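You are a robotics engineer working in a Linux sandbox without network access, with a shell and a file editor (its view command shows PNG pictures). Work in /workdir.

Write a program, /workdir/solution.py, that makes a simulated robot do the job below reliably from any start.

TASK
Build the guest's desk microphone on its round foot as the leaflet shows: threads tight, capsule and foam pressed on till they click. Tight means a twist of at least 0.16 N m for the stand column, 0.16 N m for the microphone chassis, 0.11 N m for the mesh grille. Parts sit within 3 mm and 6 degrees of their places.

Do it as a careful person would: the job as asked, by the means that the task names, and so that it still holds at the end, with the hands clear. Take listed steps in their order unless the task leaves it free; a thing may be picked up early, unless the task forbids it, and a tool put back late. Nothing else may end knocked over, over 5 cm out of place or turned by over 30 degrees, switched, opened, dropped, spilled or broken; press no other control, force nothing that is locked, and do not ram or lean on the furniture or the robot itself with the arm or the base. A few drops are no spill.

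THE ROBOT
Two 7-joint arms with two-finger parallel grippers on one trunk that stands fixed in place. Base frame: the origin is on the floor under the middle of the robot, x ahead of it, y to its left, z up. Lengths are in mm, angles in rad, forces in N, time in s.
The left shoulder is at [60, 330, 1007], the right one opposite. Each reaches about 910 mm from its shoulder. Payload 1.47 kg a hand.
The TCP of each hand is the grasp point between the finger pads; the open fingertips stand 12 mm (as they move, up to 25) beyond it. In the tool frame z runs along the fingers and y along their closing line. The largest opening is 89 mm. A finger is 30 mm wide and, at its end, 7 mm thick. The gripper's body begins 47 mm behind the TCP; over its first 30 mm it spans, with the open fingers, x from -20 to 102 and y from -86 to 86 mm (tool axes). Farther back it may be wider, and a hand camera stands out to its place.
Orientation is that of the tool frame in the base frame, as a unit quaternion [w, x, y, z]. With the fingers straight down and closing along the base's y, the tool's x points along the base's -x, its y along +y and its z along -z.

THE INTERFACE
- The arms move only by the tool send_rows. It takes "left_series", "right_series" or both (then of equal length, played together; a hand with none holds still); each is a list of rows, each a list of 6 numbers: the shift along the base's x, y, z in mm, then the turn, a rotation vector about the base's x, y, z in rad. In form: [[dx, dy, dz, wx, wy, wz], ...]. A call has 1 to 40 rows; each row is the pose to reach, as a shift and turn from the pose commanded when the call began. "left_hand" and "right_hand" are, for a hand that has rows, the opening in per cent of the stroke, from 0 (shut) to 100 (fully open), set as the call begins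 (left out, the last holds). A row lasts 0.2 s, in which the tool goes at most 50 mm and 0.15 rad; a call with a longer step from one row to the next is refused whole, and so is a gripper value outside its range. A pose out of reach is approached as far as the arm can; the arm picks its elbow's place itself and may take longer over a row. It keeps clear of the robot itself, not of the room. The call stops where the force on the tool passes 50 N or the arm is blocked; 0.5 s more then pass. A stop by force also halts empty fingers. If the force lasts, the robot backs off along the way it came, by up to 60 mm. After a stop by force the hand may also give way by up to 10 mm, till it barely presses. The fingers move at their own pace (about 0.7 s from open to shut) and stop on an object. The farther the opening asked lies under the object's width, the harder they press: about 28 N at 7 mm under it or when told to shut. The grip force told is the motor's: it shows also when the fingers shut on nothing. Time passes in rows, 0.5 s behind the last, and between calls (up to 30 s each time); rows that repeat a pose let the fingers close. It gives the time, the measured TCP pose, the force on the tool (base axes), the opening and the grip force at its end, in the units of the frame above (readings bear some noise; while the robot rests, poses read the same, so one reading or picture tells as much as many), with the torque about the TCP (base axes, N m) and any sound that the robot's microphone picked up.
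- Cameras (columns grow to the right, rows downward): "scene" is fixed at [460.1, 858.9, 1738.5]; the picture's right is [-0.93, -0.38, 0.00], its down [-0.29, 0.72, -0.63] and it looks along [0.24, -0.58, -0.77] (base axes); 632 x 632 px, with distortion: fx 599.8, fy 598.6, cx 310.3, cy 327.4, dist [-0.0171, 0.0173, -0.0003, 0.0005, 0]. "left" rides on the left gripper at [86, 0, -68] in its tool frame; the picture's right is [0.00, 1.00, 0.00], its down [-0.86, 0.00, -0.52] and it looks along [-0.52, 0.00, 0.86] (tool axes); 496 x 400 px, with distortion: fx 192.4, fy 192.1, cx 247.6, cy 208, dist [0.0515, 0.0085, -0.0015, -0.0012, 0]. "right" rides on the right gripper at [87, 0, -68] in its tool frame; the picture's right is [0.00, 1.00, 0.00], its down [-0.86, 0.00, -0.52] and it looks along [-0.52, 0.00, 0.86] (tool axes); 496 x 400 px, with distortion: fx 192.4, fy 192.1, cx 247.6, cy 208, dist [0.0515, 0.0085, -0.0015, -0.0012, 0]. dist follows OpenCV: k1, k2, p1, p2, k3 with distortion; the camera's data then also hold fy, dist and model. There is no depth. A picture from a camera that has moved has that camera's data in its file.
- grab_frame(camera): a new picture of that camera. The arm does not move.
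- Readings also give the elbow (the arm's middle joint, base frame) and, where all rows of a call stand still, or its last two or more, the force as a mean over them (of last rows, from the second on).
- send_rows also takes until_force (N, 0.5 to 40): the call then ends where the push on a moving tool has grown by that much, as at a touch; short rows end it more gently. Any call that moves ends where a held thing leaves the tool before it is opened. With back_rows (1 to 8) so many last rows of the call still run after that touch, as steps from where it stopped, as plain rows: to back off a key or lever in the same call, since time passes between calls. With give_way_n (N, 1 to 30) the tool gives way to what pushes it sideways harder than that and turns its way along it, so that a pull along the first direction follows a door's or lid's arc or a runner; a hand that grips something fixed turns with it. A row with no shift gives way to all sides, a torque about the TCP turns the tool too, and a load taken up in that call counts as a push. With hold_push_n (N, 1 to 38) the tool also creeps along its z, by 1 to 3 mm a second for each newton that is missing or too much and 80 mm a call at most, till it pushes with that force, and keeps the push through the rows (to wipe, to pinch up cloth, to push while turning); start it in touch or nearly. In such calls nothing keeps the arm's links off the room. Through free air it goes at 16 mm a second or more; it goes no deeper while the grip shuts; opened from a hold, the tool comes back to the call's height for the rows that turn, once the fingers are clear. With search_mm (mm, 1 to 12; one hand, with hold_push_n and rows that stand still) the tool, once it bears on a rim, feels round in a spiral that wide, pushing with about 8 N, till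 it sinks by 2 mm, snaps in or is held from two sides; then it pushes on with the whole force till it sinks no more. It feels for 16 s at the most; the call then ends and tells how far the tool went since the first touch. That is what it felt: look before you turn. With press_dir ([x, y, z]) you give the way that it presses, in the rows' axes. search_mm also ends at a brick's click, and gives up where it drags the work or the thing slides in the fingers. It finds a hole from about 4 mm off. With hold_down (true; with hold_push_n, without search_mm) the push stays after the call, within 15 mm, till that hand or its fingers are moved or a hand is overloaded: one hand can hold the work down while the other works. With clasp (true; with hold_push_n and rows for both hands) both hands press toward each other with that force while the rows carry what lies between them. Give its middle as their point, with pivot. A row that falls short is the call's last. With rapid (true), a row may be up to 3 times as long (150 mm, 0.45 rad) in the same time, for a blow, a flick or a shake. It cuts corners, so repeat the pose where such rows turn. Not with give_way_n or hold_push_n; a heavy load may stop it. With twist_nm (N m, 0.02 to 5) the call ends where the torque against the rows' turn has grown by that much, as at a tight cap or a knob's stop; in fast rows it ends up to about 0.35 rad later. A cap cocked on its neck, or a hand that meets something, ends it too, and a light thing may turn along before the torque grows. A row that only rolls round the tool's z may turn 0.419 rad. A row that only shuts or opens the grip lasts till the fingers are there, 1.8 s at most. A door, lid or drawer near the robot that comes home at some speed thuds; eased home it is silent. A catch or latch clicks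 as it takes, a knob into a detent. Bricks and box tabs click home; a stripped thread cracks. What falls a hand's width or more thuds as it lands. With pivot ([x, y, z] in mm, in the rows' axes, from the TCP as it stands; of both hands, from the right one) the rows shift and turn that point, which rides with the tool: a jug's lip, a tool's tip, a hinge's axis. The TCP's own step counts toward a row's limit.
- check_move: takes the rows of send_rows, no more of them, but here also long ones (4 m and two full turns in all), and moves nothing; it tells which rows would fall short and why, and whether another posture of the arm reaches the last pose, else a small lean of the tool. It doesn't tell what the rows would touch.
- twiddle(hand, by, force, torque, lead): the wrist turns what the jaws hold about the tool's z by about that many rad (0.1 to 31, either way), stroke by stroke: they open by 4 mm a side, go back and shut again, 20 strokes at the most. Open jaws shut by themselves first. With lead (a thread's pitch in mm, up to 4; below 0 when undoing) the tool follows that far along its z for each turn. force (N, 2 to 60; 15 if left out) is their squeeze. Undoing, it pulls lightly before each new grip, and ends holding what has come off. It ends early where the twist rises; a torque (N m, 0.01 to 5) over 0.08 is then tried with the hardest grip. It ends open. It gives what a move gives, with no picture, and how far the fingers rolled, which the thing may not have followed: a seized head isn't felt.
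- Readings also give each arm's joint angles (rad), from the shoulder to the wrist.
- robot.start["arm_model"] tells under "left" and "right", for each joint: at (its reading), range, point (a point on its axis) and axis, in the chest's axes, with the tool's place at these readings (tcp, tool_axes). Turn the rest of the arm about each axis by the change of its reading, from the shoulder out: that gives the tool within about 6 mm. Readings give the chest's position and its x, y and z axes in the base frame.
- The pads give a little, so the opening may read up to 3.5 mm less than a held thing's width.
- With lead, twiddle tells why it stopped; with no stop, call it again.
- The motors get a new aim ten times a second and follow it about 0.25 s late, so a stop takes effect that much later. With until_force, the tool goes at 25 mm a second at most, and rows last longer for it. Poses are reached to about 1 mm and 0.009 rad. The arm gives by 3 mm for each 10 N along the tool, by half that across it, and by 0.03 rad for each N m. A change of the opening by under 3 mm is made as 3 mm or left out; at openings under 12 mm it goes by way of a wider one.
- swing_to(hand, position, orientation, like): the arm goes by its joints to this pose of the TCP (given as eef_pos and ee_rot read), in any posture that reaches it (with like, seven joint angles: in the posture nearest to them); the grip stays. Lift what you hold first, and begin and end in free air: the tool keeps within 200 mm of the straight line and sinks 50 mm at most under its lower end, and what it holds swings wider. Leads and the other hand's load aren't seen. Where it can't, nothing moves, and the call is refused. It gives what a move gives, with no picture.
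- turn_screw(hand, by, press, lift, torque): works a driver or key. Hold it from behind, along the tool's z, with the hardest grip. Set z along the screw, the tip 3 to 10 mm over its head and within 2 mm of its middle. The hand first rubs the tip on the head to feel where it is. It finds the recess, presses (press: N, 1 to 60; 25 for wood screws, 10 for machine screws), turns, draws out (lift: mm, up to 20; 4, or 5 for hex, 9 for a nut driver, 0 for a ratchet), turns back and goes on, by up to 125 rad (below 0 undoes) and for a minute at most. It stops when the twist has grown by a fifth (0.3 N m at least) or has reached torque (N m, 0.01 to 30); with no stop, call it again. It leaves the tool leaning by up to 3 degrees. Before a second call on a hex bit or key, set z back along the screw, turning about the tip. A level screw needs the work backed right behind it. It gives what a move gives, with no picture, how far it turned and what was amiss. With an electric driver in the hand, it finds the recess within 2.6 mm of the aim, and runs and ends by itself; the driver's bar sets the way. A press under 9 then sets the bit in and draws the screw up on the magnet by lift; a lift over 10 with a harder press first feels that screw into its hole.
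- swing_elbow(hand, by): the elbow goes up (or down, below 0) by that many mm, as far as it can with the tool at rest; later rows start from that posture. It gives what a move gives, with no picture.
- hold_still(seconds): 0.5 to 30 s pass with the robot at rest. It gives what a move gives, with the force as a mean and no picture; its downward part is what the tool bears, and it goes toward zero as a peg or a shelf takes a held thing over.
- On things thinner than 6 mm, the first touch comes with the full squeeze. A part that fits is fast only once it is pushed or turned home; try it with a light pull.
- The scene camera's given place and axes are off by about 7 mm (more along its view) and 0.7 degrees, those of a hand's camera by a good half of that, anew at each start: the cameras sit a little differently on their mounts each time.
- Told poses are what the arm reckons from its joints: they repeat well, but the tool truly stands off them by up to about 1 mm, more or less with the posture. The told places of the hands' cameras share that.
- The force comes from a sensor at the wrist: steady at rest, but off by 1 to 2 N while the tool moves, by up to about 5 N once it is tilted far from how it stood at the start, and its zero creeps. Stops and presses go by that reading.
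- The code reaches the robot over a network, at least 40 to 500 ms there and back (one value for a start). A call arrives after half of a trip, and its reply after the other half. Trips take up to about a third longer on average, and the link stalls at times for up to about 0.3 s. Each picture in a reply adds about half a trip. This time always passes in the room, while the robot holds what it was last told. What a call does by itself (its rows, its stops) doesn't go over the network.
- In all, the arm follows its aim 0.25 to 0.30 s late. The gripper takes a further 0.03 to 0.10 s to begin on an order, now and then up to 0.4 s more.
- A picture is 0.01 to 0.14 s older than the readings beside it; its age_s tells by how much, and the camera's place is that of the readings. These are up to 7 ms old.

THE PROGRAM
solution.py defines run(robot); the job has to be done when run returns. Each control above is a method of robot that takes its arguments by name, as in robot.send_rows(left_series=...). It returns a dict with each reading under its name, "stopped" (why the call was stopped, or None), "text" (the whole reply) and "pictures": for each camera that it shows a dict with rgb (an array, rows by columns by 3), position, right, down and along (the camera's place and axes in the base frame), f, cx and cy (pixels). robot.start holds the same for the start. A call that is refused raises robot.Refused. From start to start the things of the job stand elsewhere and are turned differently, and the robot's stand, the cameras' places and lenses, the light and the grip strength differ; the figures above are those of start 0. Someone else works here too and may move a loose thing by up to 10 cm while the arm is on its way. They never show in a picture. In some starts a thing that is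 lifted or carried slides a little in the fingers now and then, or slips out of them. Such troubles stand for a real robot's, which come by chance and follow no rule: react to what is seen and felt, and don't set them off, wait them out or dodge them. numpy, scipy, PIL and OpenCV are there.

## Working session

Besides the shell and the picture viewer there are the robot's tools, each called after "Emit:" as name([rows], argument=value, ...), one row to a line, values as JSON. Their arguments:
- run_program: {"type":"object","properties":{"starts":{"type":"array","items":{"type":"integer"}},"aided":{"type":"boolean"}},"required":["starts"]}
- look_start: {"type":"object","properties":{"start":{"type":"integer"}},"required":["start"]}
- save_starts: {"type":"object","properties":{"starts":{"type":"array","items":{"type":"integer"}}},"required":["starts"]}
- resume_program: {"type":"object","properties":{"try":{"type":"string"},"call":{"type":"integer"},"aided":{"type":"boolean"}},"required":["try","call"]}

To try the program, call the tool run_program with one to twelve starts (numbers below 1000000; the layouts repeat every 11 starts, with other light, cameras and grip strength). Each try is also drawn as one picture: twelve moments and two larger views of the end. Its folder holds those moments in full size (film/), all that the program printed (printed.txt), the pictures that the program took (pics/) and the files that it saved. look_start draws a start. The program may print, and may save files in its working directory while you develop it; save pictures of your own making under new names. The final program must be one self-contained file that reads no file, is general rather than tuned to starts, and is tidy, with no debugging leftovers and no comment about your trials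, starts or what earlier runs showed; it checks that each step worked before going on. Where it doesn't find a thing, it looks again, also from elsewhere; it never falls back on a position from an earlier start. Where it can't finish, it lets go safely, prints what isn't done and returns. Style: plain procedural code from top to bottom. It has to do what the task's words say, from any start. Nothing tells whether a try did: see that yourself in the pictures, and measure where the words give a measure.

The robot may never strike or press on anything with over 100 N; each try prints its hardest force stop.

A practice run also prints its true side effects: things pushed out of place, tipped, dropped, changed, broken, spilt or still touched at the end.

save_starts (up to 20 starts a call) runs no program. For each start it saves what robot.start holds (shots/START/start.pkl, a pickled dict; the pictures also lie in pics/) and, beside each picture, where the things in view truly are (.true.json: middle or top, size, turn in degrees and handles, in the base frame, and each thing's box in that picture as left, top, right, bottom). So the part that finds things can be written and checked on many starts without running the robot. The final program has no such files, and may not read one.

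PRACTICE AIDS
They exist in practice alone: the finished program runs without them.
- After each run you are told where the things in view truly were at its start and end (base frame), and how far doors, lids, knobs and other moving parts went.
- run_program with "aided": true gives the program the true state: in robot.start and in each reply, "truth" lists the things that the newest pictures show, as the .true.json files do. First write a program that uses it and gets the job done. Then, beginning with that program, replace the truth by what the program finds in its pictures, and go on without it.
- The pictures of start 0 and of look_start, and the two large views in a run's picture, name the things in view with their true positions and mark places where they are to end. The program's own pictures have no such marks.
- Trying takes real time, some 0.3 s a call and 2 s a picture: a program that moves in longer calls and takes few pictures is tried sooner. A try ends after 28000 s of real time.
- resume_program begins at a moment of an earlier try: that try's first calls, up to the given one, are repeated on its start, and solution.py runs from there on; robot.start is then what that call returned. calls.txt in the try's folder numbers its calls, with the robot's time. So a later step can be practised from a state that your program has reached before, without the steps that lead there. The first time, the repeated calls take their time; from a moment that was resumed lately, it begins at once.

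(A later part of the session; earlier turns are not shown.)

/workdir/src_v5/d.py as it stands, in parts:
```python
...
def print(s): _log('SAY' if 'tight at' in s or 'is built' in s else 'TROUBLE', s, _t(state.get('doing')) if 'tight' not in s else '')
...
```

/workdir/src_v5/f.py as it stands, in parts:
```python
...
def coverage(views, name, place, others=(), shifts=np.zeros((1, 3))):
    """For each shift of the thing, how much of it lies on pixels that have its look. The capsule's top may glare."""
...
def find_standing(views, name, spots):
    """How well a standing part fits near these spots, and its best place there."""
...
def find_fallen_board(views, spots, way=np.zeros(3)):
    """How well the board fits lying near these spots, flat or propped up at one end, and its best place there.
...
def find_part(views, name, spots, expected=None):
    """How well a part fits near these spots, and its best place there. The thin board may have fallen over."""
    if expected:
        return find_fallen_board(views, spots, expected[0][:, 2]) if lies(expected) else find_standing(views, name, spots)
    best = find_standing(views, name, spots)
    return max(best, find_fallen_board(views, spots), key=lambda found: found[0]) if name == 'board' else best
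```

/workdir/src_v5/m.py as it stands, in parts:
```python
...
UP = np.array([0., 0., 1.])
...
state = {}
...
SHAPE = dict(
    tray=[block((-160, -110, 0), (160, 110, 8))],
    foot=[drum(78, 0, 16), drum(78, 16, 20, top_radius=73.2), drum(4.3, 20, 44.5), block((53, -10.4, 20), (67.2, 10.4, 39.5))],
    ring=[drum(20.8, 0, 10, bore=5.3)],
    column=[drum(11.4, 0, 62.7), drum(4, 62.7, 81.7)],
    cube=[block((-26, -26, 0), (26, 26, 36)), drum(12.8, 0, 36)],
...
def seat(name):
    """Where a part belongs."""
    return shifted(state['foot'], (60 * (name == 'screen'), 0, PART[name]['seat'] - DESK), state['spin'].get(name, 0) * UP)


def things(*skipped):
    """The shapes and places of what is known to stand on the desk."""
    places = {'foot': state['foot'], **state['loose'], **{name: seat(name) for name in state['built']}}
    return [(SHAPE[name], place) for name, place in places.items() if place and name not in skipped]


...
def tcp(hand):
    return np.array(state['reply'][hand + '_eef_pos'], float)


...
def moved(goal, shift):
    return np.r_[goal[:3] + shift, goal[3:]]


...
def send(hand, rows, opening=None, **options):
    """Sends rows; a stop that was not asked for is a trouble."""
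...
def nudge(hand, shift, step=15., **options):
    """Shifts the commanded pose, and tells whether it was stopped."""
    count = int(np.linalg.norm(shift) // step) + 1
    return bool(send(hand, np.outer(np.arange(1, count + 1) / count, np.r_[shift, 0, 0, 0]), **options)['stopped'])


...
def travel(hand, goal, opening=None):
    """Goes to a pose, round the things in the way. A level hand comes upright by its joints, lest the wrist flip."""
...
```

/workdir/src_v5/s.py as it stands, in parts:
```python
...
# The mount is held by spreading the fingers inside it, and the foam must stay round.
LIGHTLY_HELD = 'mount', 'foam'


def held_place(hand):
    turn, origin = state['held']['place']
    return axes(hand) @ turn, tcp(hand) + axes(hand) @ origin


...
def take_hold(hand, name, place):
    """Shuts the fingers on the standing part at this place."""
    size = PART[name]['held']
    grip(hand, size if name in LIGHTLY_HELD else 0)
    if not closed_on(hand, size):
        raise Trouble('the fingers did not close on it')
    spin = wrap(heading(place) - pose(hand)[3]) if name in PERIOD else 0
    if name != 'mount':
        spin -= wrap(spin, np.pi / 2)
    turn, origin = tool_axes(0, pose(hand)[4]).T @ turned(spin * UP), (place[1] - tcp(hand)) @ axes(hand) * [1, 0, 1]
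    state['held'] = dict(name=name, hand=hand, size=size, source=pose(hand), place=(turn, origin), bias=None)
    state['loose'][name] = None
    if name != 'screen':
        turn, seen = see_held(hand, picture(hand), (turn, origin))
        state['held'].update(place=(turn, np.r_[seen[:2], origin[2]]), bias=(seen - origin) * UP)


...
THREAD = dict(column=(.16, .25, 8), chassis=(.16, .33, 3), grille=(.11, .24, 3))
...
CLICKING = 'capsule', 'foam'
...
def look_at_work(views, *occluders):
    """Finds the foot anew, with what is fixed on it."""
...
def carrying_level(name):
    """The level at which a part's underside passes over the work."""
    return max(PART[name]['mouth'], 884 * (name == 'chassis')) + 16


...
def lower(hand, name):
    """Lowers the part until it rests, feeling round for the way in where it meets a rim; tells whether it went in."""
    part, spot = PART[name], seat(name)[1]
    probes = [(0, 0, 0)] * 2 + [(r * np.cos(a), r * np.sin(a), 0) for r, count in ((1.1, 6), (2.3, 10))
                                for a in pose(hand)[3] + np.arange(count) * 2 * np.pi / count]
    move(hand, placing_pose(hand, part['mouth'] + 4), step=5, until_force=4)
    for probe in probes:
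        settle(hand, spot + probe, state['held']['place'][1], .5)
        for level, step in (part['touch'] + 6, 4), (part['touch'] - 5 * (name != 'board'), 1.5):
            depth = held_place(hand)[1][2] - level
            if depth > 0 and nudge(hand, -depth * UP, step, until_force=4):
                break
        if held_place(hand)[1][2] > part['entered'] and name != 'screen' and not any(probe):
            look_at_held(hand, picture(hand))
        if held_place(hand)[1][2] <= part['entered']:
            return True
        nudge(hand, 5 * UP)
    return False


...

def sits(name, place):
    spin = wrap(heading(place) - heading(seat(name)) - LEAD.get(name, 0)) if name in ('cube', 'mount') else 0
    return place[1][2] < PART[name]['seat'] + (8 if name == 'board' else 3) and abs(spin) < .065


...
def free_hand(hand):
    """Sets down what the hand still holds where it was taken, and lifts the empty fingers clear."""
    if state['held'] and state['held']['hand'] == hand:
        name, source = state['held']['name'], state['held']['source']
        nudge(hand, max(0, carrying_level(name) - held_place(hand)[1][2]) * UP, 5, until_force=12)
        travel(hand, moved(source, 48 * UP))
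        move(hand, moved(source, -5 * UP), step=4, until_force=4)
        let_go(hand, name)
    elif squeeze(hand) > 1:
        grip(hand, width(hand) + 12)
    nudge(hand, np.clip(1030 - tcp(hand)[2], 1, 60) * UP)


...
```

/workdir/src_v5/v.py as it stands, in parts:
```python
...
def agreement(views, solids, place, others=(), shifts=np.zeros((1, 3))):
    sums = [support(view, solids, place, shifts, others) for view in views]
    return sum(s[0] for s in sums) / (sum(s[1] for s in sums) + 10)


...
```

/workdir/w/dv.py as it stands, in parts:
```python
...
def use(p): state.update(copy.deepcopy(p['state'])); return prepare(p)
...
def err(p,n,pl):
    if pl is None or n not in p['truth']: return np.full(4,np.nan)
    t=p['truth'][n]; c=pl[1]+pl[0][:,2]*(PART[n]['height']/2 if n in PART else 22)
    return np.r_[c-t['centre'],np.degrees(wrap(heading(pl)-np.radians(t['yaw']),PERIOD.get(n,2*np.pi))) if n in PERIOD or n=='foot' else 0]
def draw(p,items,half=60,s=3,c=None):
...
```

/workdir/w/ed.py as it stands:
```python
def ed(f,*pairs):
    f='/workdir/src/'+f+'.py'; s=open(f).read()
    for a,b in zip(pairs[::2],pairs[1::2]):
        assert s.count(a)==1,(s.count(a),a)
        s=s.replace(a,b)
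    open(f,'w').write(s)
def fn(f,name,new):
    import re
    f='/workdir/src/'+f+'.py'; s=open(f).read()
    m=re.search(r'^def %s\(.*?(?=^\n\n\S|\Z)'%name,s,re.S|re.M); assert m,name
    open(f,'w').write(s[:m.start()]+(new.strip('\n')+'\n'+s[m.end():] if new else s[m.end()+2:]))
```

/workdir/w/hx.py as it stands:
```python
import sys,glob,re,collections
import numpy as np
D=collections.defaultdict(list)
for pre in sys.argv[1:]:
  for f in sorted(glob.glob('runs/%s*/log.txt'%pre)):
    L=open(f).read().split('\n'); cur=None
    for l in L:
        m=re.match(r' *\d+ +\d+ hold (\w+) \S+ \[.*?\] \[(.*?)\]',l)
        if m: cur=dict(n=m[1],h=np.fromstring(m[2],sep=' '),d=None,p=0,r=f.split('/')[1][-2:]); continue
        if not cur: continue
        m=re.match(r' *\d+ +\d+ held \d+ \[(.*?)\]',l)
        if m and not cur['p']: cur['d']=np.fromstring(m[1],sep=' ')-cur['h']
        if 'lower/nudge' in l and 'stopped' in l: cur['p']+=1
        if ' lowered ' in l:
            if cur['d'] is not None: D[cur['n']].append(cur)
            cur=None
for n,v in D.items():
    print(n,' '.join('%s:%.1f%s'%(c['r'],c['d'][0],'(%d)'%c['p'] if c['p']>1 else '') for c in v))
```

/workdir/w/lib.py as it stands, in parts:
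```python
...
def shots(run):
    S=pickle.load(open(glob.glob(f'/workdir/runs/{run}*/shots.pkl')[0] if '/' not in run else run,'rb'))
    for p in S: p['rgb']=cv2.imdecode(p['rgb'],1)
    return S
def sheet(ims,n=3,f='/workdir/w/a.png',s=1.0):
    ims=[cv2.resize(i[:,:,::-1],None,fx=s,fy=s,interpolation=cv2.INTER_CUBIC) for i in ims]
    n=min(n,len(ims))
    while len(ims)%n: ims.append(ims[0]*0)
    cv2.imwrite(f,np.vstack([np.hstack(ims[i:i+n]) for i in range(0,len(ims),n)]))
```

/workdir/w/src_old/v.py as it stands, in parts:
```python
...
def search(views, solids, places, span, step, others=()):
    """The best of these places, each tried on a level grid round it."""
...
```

View /workdir/w/a.png

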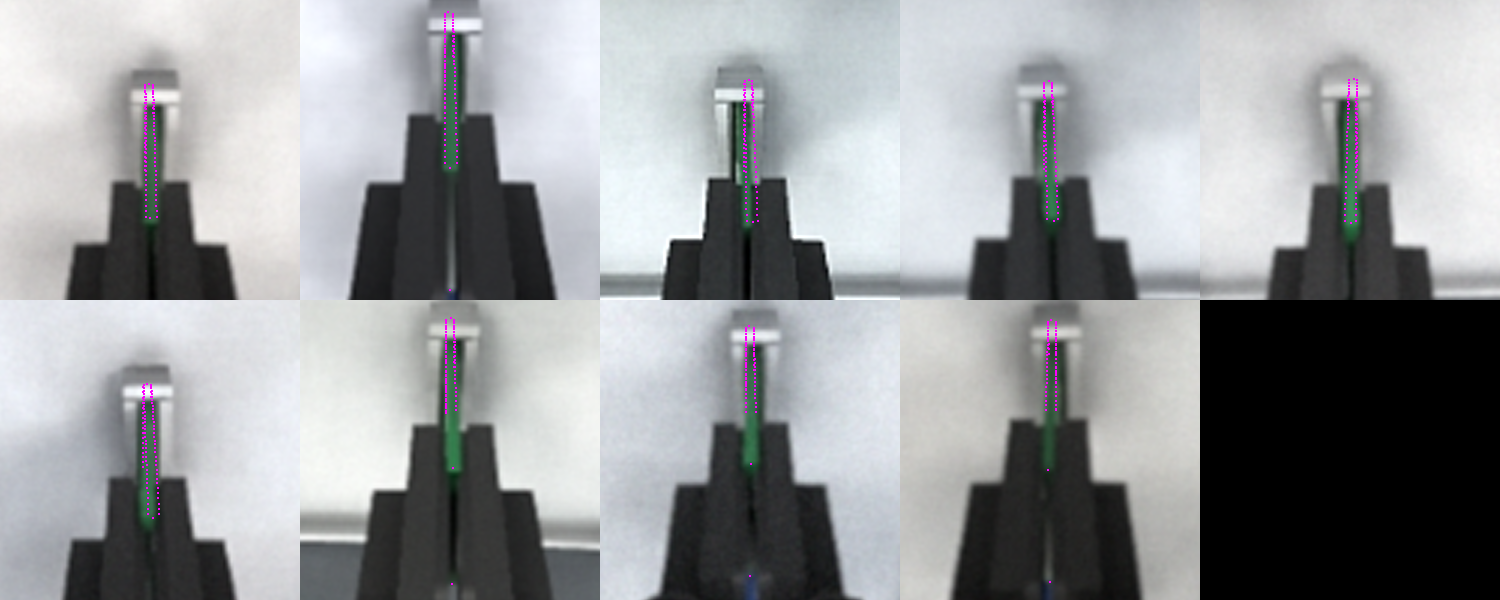

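```bash
cd /workdir/w; grep -h -E " cal " ../runs/036_*/log.txt | cut -c1-110 | grep right; for d in ../runs/036*; do echo -n "${d: -2}: "; grep seated $d/log.txt | head -10 | sed 's/.*seated [0-9]* \[ *\([-0-9.]*\) .*<\(...\).*/\2 \1/' | tr '\n' ' '; echo; done; cat > t26.py <<'E'
from dv import *
ims=[]
for r,k,n in ('036_start55',45,'chassis'),('036_start55',46,'chassis'),('036_start57',None,'chassis'),('036_start61',72,'foam'):
    S=shots(r)
    p=S[k] if k else [p for p in S if p['tag']=='look_at_seat' and p['state']['doing']==n][0]
    use(p); look_at_work([p],(SHAPE[n],seat(n)))
    sh=np.outer(np.arange(-2,8),UP)
    print(r,state['foot'][1],err(p,'foot',state['foot']),agreement([p],SHAPE[n],seat(n),things(n),sh),coverage([p],n,seat(n),things(n),sh))
    ims.append(draw(p,[(n,seat(n))]+[('mount',seat('mount'))]*0,60,3.2))
sheet(ims,4)
E
python3 t26.py
```

```text
  38    81 cal right [-1.3  3.2 -1.6] [ 1.  -2.1 -0.   0.4] <foot 588 46 z750 y-91 t0>
  38    93 cal right [-1.7 -0.2  2.4] [-0.7 -1.1  0.   0.4] <foot 620 -4 z750 y-91 t0>
  38    84 cal right [-0.9 -0.6  9.1] [-0.  -0.4  0.  -0.7] <foot 585 46 z750 y-90 t0>
  31    62 cal right [-1.7 -2.2 -1.5] [-0.4  0.6 -0.  -0.2] <foot 620 0 z750 y-90 t0>
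  38    89 cal right [-2.7  0.3 -1.7] [-0.3  0.  -0.   0.2] <foot 624 -54 z750 y-90 t0>
  38    80 cal right [ 1.6 -3.5 -2.4] [-1.3 -0.4  0.  -0.1] <foot 586 52 z750 y-90 t0>
  38    78 cal right [-3.3  5.6 -0.6] [ 1.1  1.1 -0.   0.2] <foot 581 42 z750 y-91 t0>
  38    78 cal right [-1.1 -2.2  3.9] [ 0.5 -0.2  0.   0.8] <foot 586 47 z750 y-91 t0>
  38    77 cal right [-1.   0.2 -3.2] [-0.3  0.9 -0.   0.2] <foot 625 -50 z750 y-90 t0>
  38    83 cal right [ 1.5 -2.6  1.3] [ 0.4 -0.1  0.   0.3] <foot 616 -1 z750 y-90 t0>
52: rin -0.4 col 0.3 cub -1.2 mou -0.7 cha 1.  300   545 seated 55 None <board -12 -383 z754 y-85 t0> False  327   608 seated 63 None <board -12 -383 z754 y-84 t0> False  354   665 seated 71 None <board -12 -384 z754 y-83 t0> False  381   738 seated 79 None <board -12 -384 z754 y-82 t0> False 
55: rin -0.3 col -0.5 cub -1.3 mou -0.7 cha 3.7 cha 5. cha 3.8 cha 5.3 cha 4.4 cha 3.7 
56: rin -0.3 col -0.4 cub -1.1 mou -0.8 cha 0.1 
57: rin -0.4 col 0.3 cub -1.2 mou -0.7 cha 0.5 boa 0.9 sle 0.9 cap 1.1 gri -0.3 foa 1.7 
59: rin -0.4 col -0.4 cub -1.5 mou -0.9 cha 1. 
60: rin -0.5 col -0.7 cub -1.2 mou -1.2 cha 0.8 boa 0.8 sle 0.6 cap 1. gri 0.4 foa 0.8 
61: rin -0.4 col -0.5 cub -1.1 mou -1.2 cha 0.7 boa -0. sle 0.8 cap 1.2 gri -0.5 foa 4.4 
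62: rin 0. col -0.6 cub 0. mou -0.2 cha 0.2 
64: rin 0.3 col 0.7 cub -0.9 mou -0.7 cha 0.3 
65: rin -0.7 col -0.1 cub -1.7 mou -1.5 cha -0. 
036_start55 [620.07  -3.19 749.99] [ 0.07 -0.19 -0.01 -0.18] [0.31 0.33 0.35 0.38 0.4  0.41 0.41 0.4  0.39 0.37] [0.9  0.91 0.92 0.93 0.94 0.94 0.94 0.94 0.93 0.94]
036_start55 [620.42  -2.98 749.99] [ 0.42  0.02 -0.01 -0.07] [0.32 0.34 0.35 0.37 0.38 0.39 0.4  0.4  0.39 0.38] [0.89 0.9  0.91 0.92 0.92 0.93 0.93 0.92 0.92 0.94]
036_start57 [619.73   0.6  749.99] [-0.27  0.6  -0.01 -0.1 ] [0.38 0.39 0.4  0.41 0.41 0.39 0.38 0.37 0.35 0.32] [0.91 0.92 0.92 0.91 0.9  0.9  0.91 0.91 0.91 0.92]
036_start61 [582.37  43.72 750.  ] [ 0.37  1.72 -0.    0.13] [0.5  0.51 0.5  0.51 0.51 0.51 0.52 0.51 0.52 0.5 ] [0.89 0.88 0.89 0.9  0.9  0.9  0.9  0.9  0.9  0.9 ]
```

View /workdir/w/a.png

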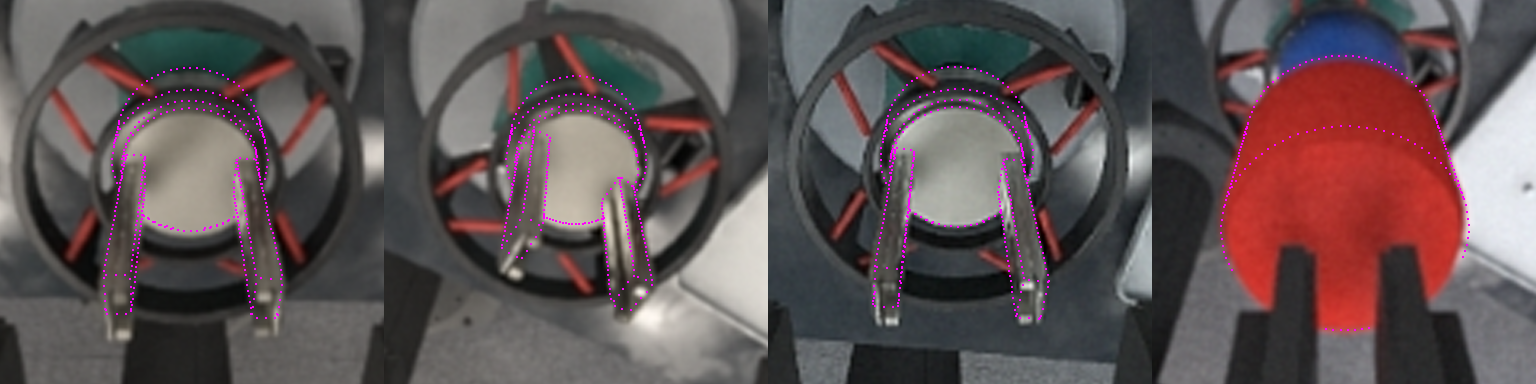

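```bash
cd /workdir; cat > w/e1.py <<'E'
from ed import *
ed('m',"count = int(np.linalg.norm(shift) // step) + 1\n    return bool(send(hand, np.outer(np.arange(1, count + 1) / count, np.r_[shift","count = min(40, int(np.linalg.norm(shift) // step) + 1)\n    return bool(send(hand, np.outer(np.arange(1, count + 1) / count, np.r_[shift")
ed('s',"""    if name != 'screen':
        turn, seen = see_held""","""    if name not in SLOTTED:
        turn, seen = see_held""",
"""        nudge(hand, max(0, carrying_level(name) - held_place(hand)[1][2]) * UP, 5, until_force=12)
        travel(hand, moved(source, 48 * UP))
""","""        if np.linalg.norm(tcp(hand)[:2] - source[:2]) > 10:
            nudge(hand, max(0, carrying_level(name) - held_place(hand)[1][2]) * UP, 5, until_force=12)
            travel(hand, moved(source, 48 * UP))
""",
"""LIGHTLY_HELD = 'mount', 'foam'
""","""LIGHTLY_HELD = 'mount', 'foam'
# The holding hand's camera sees these only edge-on.
FLAT = 'board', 'screen'
""","name not in SLOTTED","name not in FLAT","and name != 'screen' and not any(probe)","and name not in FLAT and not any(probe)",
"""def sits(name, place):
""","""def sits(name, place):
    \"\"\"Whether a part is seen in its seat. A tight thread or a click tells the height better than a picture does.\"\"\"
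""","(8 if name == 'board' else 3)","(9 if name in (*THREAD, *CLICKING, *FLAT) else 4)")
ed('f',"""    best = find_standing(views, name, spots)
    return max(best, find_fallen_board(views, spots), key=lambda found: found[0]) if name == 'board' else best
""","""    score, place = find_fallen_board(views, spots) if name == 'board' else (0, None)
    return max(find_standing(views, name, spots), (score - .15, place), key=lambda found: found[0])
""")
E
cd w; python3 e1.py; cd ..; grep TROUBLE runs/036_start52/log.txt | cut -c1-120; grep "find sleeve" runs/036_start52/log.txt | cut -c1-100 | head -5; cd w; cat > t27.py <<'E'
from dv import *
S=shots('036_start52'); last=None
for i,p in enumerate(S):
    c=p['truth']['sleeve']['centre']
    if c!=last: print(i,p['tag'],p['call'],c,p['tcp'])
    last=c
E
python3 t27.py; python3 hx.py 036 | cut -c1-200
```

```text
 267   455 TROUBLE The board: it does not sit well in the fingers. <board -12 -383 z754 y-83 t1>
 292   519 TROUBLE The board: it does not sit well in the fingers. <board -12 -383 z754 y-83 t0>
 319   586 TROUBLE The board: it does not sit well in the fingers. <board -12 -383 z754 y-84 t0>
 346   643 TROUBLE The board: it does not sit well in the fingers. <board -12 -383 z754 y-82 t0>
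 373   712 TROUBLE The board: it does not sit well in the fingers. <board -11 -384 z754 y-83 t0>
 400   784 TROUBLE The board: it does not sit well in the fingers. <board -11 -384 z754 y-82 t0>
 400   784 TROUBLE Stopped: the rows must be a list of 1 to 40 entries. Not fitted: board, sleeve, capsule, grille, foam
 402   787 TROUBLE The right hand could not be taken back: the rows must be a list of 1 to 40 entries. <board -11 -384 z
  21    32 find sleeve [4, 5, 6, 7] 0.32 [ 4.5 -2.7 -0.2  0. ] 
  49   106 find sleeve [4, 5, 6, 7] 0.33 [ 0.2 -2.2  0.2  0. ] 
 283   485 find sleeve [48, 49, 50, 51] 0.35 [ 0.5 -1.7  0.2  0. ] 
 311   558 find sleeve [56, 57, 58, 59] 0.39 [ 2.  -0.9  0.   0. ] 
 338   621 find sleeve [64, 65, 66, 67] 0.35 [ 1.8 -1.2  0.   0. ] 
0 overview 6 [565.0, -238.0, 786.0] [ 500.   380.6 1035.1]
47 take_hold 267 [566.0, -238.0, 786.0] [ 577. -339.  818.]
48 overview 277 [567.0, -238.0, 786.0] [ 499.9 -379.6 1034.4]
52 approach 285 [610.0, -272.0, 786.0] [ 578.  -340.   855.5]
71 look_at_seat 354 [611.0, -272.0, 786.0] [ 588.6   45.2 1003.7]
```

```bash
cd /workdir; cat > w/hh.py <<'E'
import re,sys,glob,numpy as np,collections
np.set_printoptions(precision=1,suppress=True,linewidth=200)
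D=collections.defaultdict(list); P=collections.defaultdict(list); T=collections.defaultdict(list)
for pre in sys.argv[1:]:
  for d in sorted(glob.glob(f'/workdir/runs/{pre}*/log.txt')):
    part=None; last=None; n=0
    for l in open(d):
        m=re.search(r'===== (\w+)',l)
        if m: part=m[1]; n=0
        m=re.search(r' (held \d+|plug) .*\[([^\]]*)\]$',l.strip())
        if m: last=np.array(m[2].split(),float)
        if 'lower/nudge' in l and re.search(r'nudge [lr] 1 ',l): n+=1
        if ' lowered ' in l:
            P[part].append(n); n=0
            if last is not None: D[part].append(last); last=None
        m=re.search(r'The (\w+) is tight at ([\d.]+) N',l)
        if m: T[m[1]].append(m[2])
for k in P:
    a=np.array(D[k]) if D[k] else np.zeros((1,4))
    print('%-8s'%k,'maxerr',np.abs(a).max(0),'probes',P[k],*T.get(k,[]))
E
python3 w/hh.py 036; echo; python3 w/hh.py 027
```

```text
ring     maxerr [0.8 1.  1.  0. ] probes [0, 0, 0, 0, 0, 1, 5, 0, 5, 1]
column   maxerr [0.6 2.  1.9 0. ] probes [0, 0, 0, 0, 0, 0, 0, 0, 0, 0] 0.26 0.26 0.27 0.26 0.27 0.25 0.29 0.25 0.25 0.26
cube     maxerr [0.8 1.1 0.4 1.2] probes [0, 0, 0, 0, 0, 0, 0, 0, 0, 0]
mount    maxerr [0.8 1.  1.8 1.4] probes [0, 0, 0, 0, 0, 0, 0, 0, 0, 0]
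chassis  maxerr [1.1 1.8 1.2 5.2] probes [0, 1, 0, 3, 4, 0, 0, 0, 0, 0] 0.33 0.33 0.54 0.36 0.40 0.38 0.45 0.39 0.42 0.33 0.31 0.36 0.32 0.35 0.34 0.33 0.36
board    maxerr [0.8 1.1 8.5 0.5] probes [0, 0, 0]
sleeve   maxerr [1.4 0.5 0.7 0. ] probes [0, 0, 0]
capsule  maxerr [0.8 1.8 1.5 0. ] probes [0, 0, 0]
grille   maxerr [0.5 0.9 0.8 0. ] probes [0, 0, 0] 0.20 0.22 0.22
foam     maxerr [0.8 0.8 0.8 0. ] probes [3, 1, 0]
screen   maxerr [1.2 0.8 1.3 0.8] probes [0, 0, 0]

ring     maxerr [0.6 1.5 2.1 0. ] probes [1, 0, 0, 0, 1, 5, 0, 0, 0, 0]
column   maxerr [1.  1.9 2.1 0. ] probes [0, 0, 0, 0, 0, 0, 0, 0, 0, 0] 0.26 0.25 0.25 0.21 0.26 0.26 0.26 0.28 0.29 0.29
cube     maxerr [1.  1.3 2.6 1.3] probes [0, 0, 0, 0, 0, 0, 0, 0, 0, 0]
mount    maxerr [0.8 1.2 2.8 1.3] probes [0, 0, 0, 0, 0, 0, 0, 0, 0, 0]
chassis  maxerr [1.3 1.  4.  7.7] probes [0, 0, 0, 0, 4, 0, 0, 0, 21, 0] 0.32 0.34 0.34 0.33 0.31 0.33 0.32 0.33 0.37
board    maxerr [0.7 1.6 3.  0.5] probes [0, 0, 0, 0, 0, 0, 0, 0]
sleeve   maxerr [1.2 0.5 1.3 0. ] probes [0, 0, 0, 0, 0, 0, 0, 0]
capsule  maxerr [1.1 0.9 2.  0. ] probes [0, 0, 0, 0, 0, 0, 0, 0]
grille   maxerr [1.4 1.3 3.2 0. ] probes [0, 0, 0, 0, 0, 0, 0, 0] 0.22 0.21 0.22 0.21 0.23 0.23 0.21 0.22
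foam     maxerr [1.2 1.2 2.  0. ] probes [0, 1, 0, 1, 1, 0, 0, 1]
screen   maxerr [0.9 1.8 0.9 0.9] probes [0, 0, 0, 0, 0, 0, 0, 0]
```

```bash
cd /workdir; grep -n "FLAT" src/s.py; rm -rf src_v6; cp -r src src_v6; sh mk.sh d
```

```text
113:FLAT = 'board', 'screen'
222:    if name not in FLAT:
385:        if held_place(hand)[1][2] > part['entered'] and name not in FLAT and not any(probe):
500:    return place[1][2] < PART[name]['seat'] + (9 if name in (*THREAD, *CLICKING, *FLAT) else 4) and abs(spin) < .065
1489 solution.py
```

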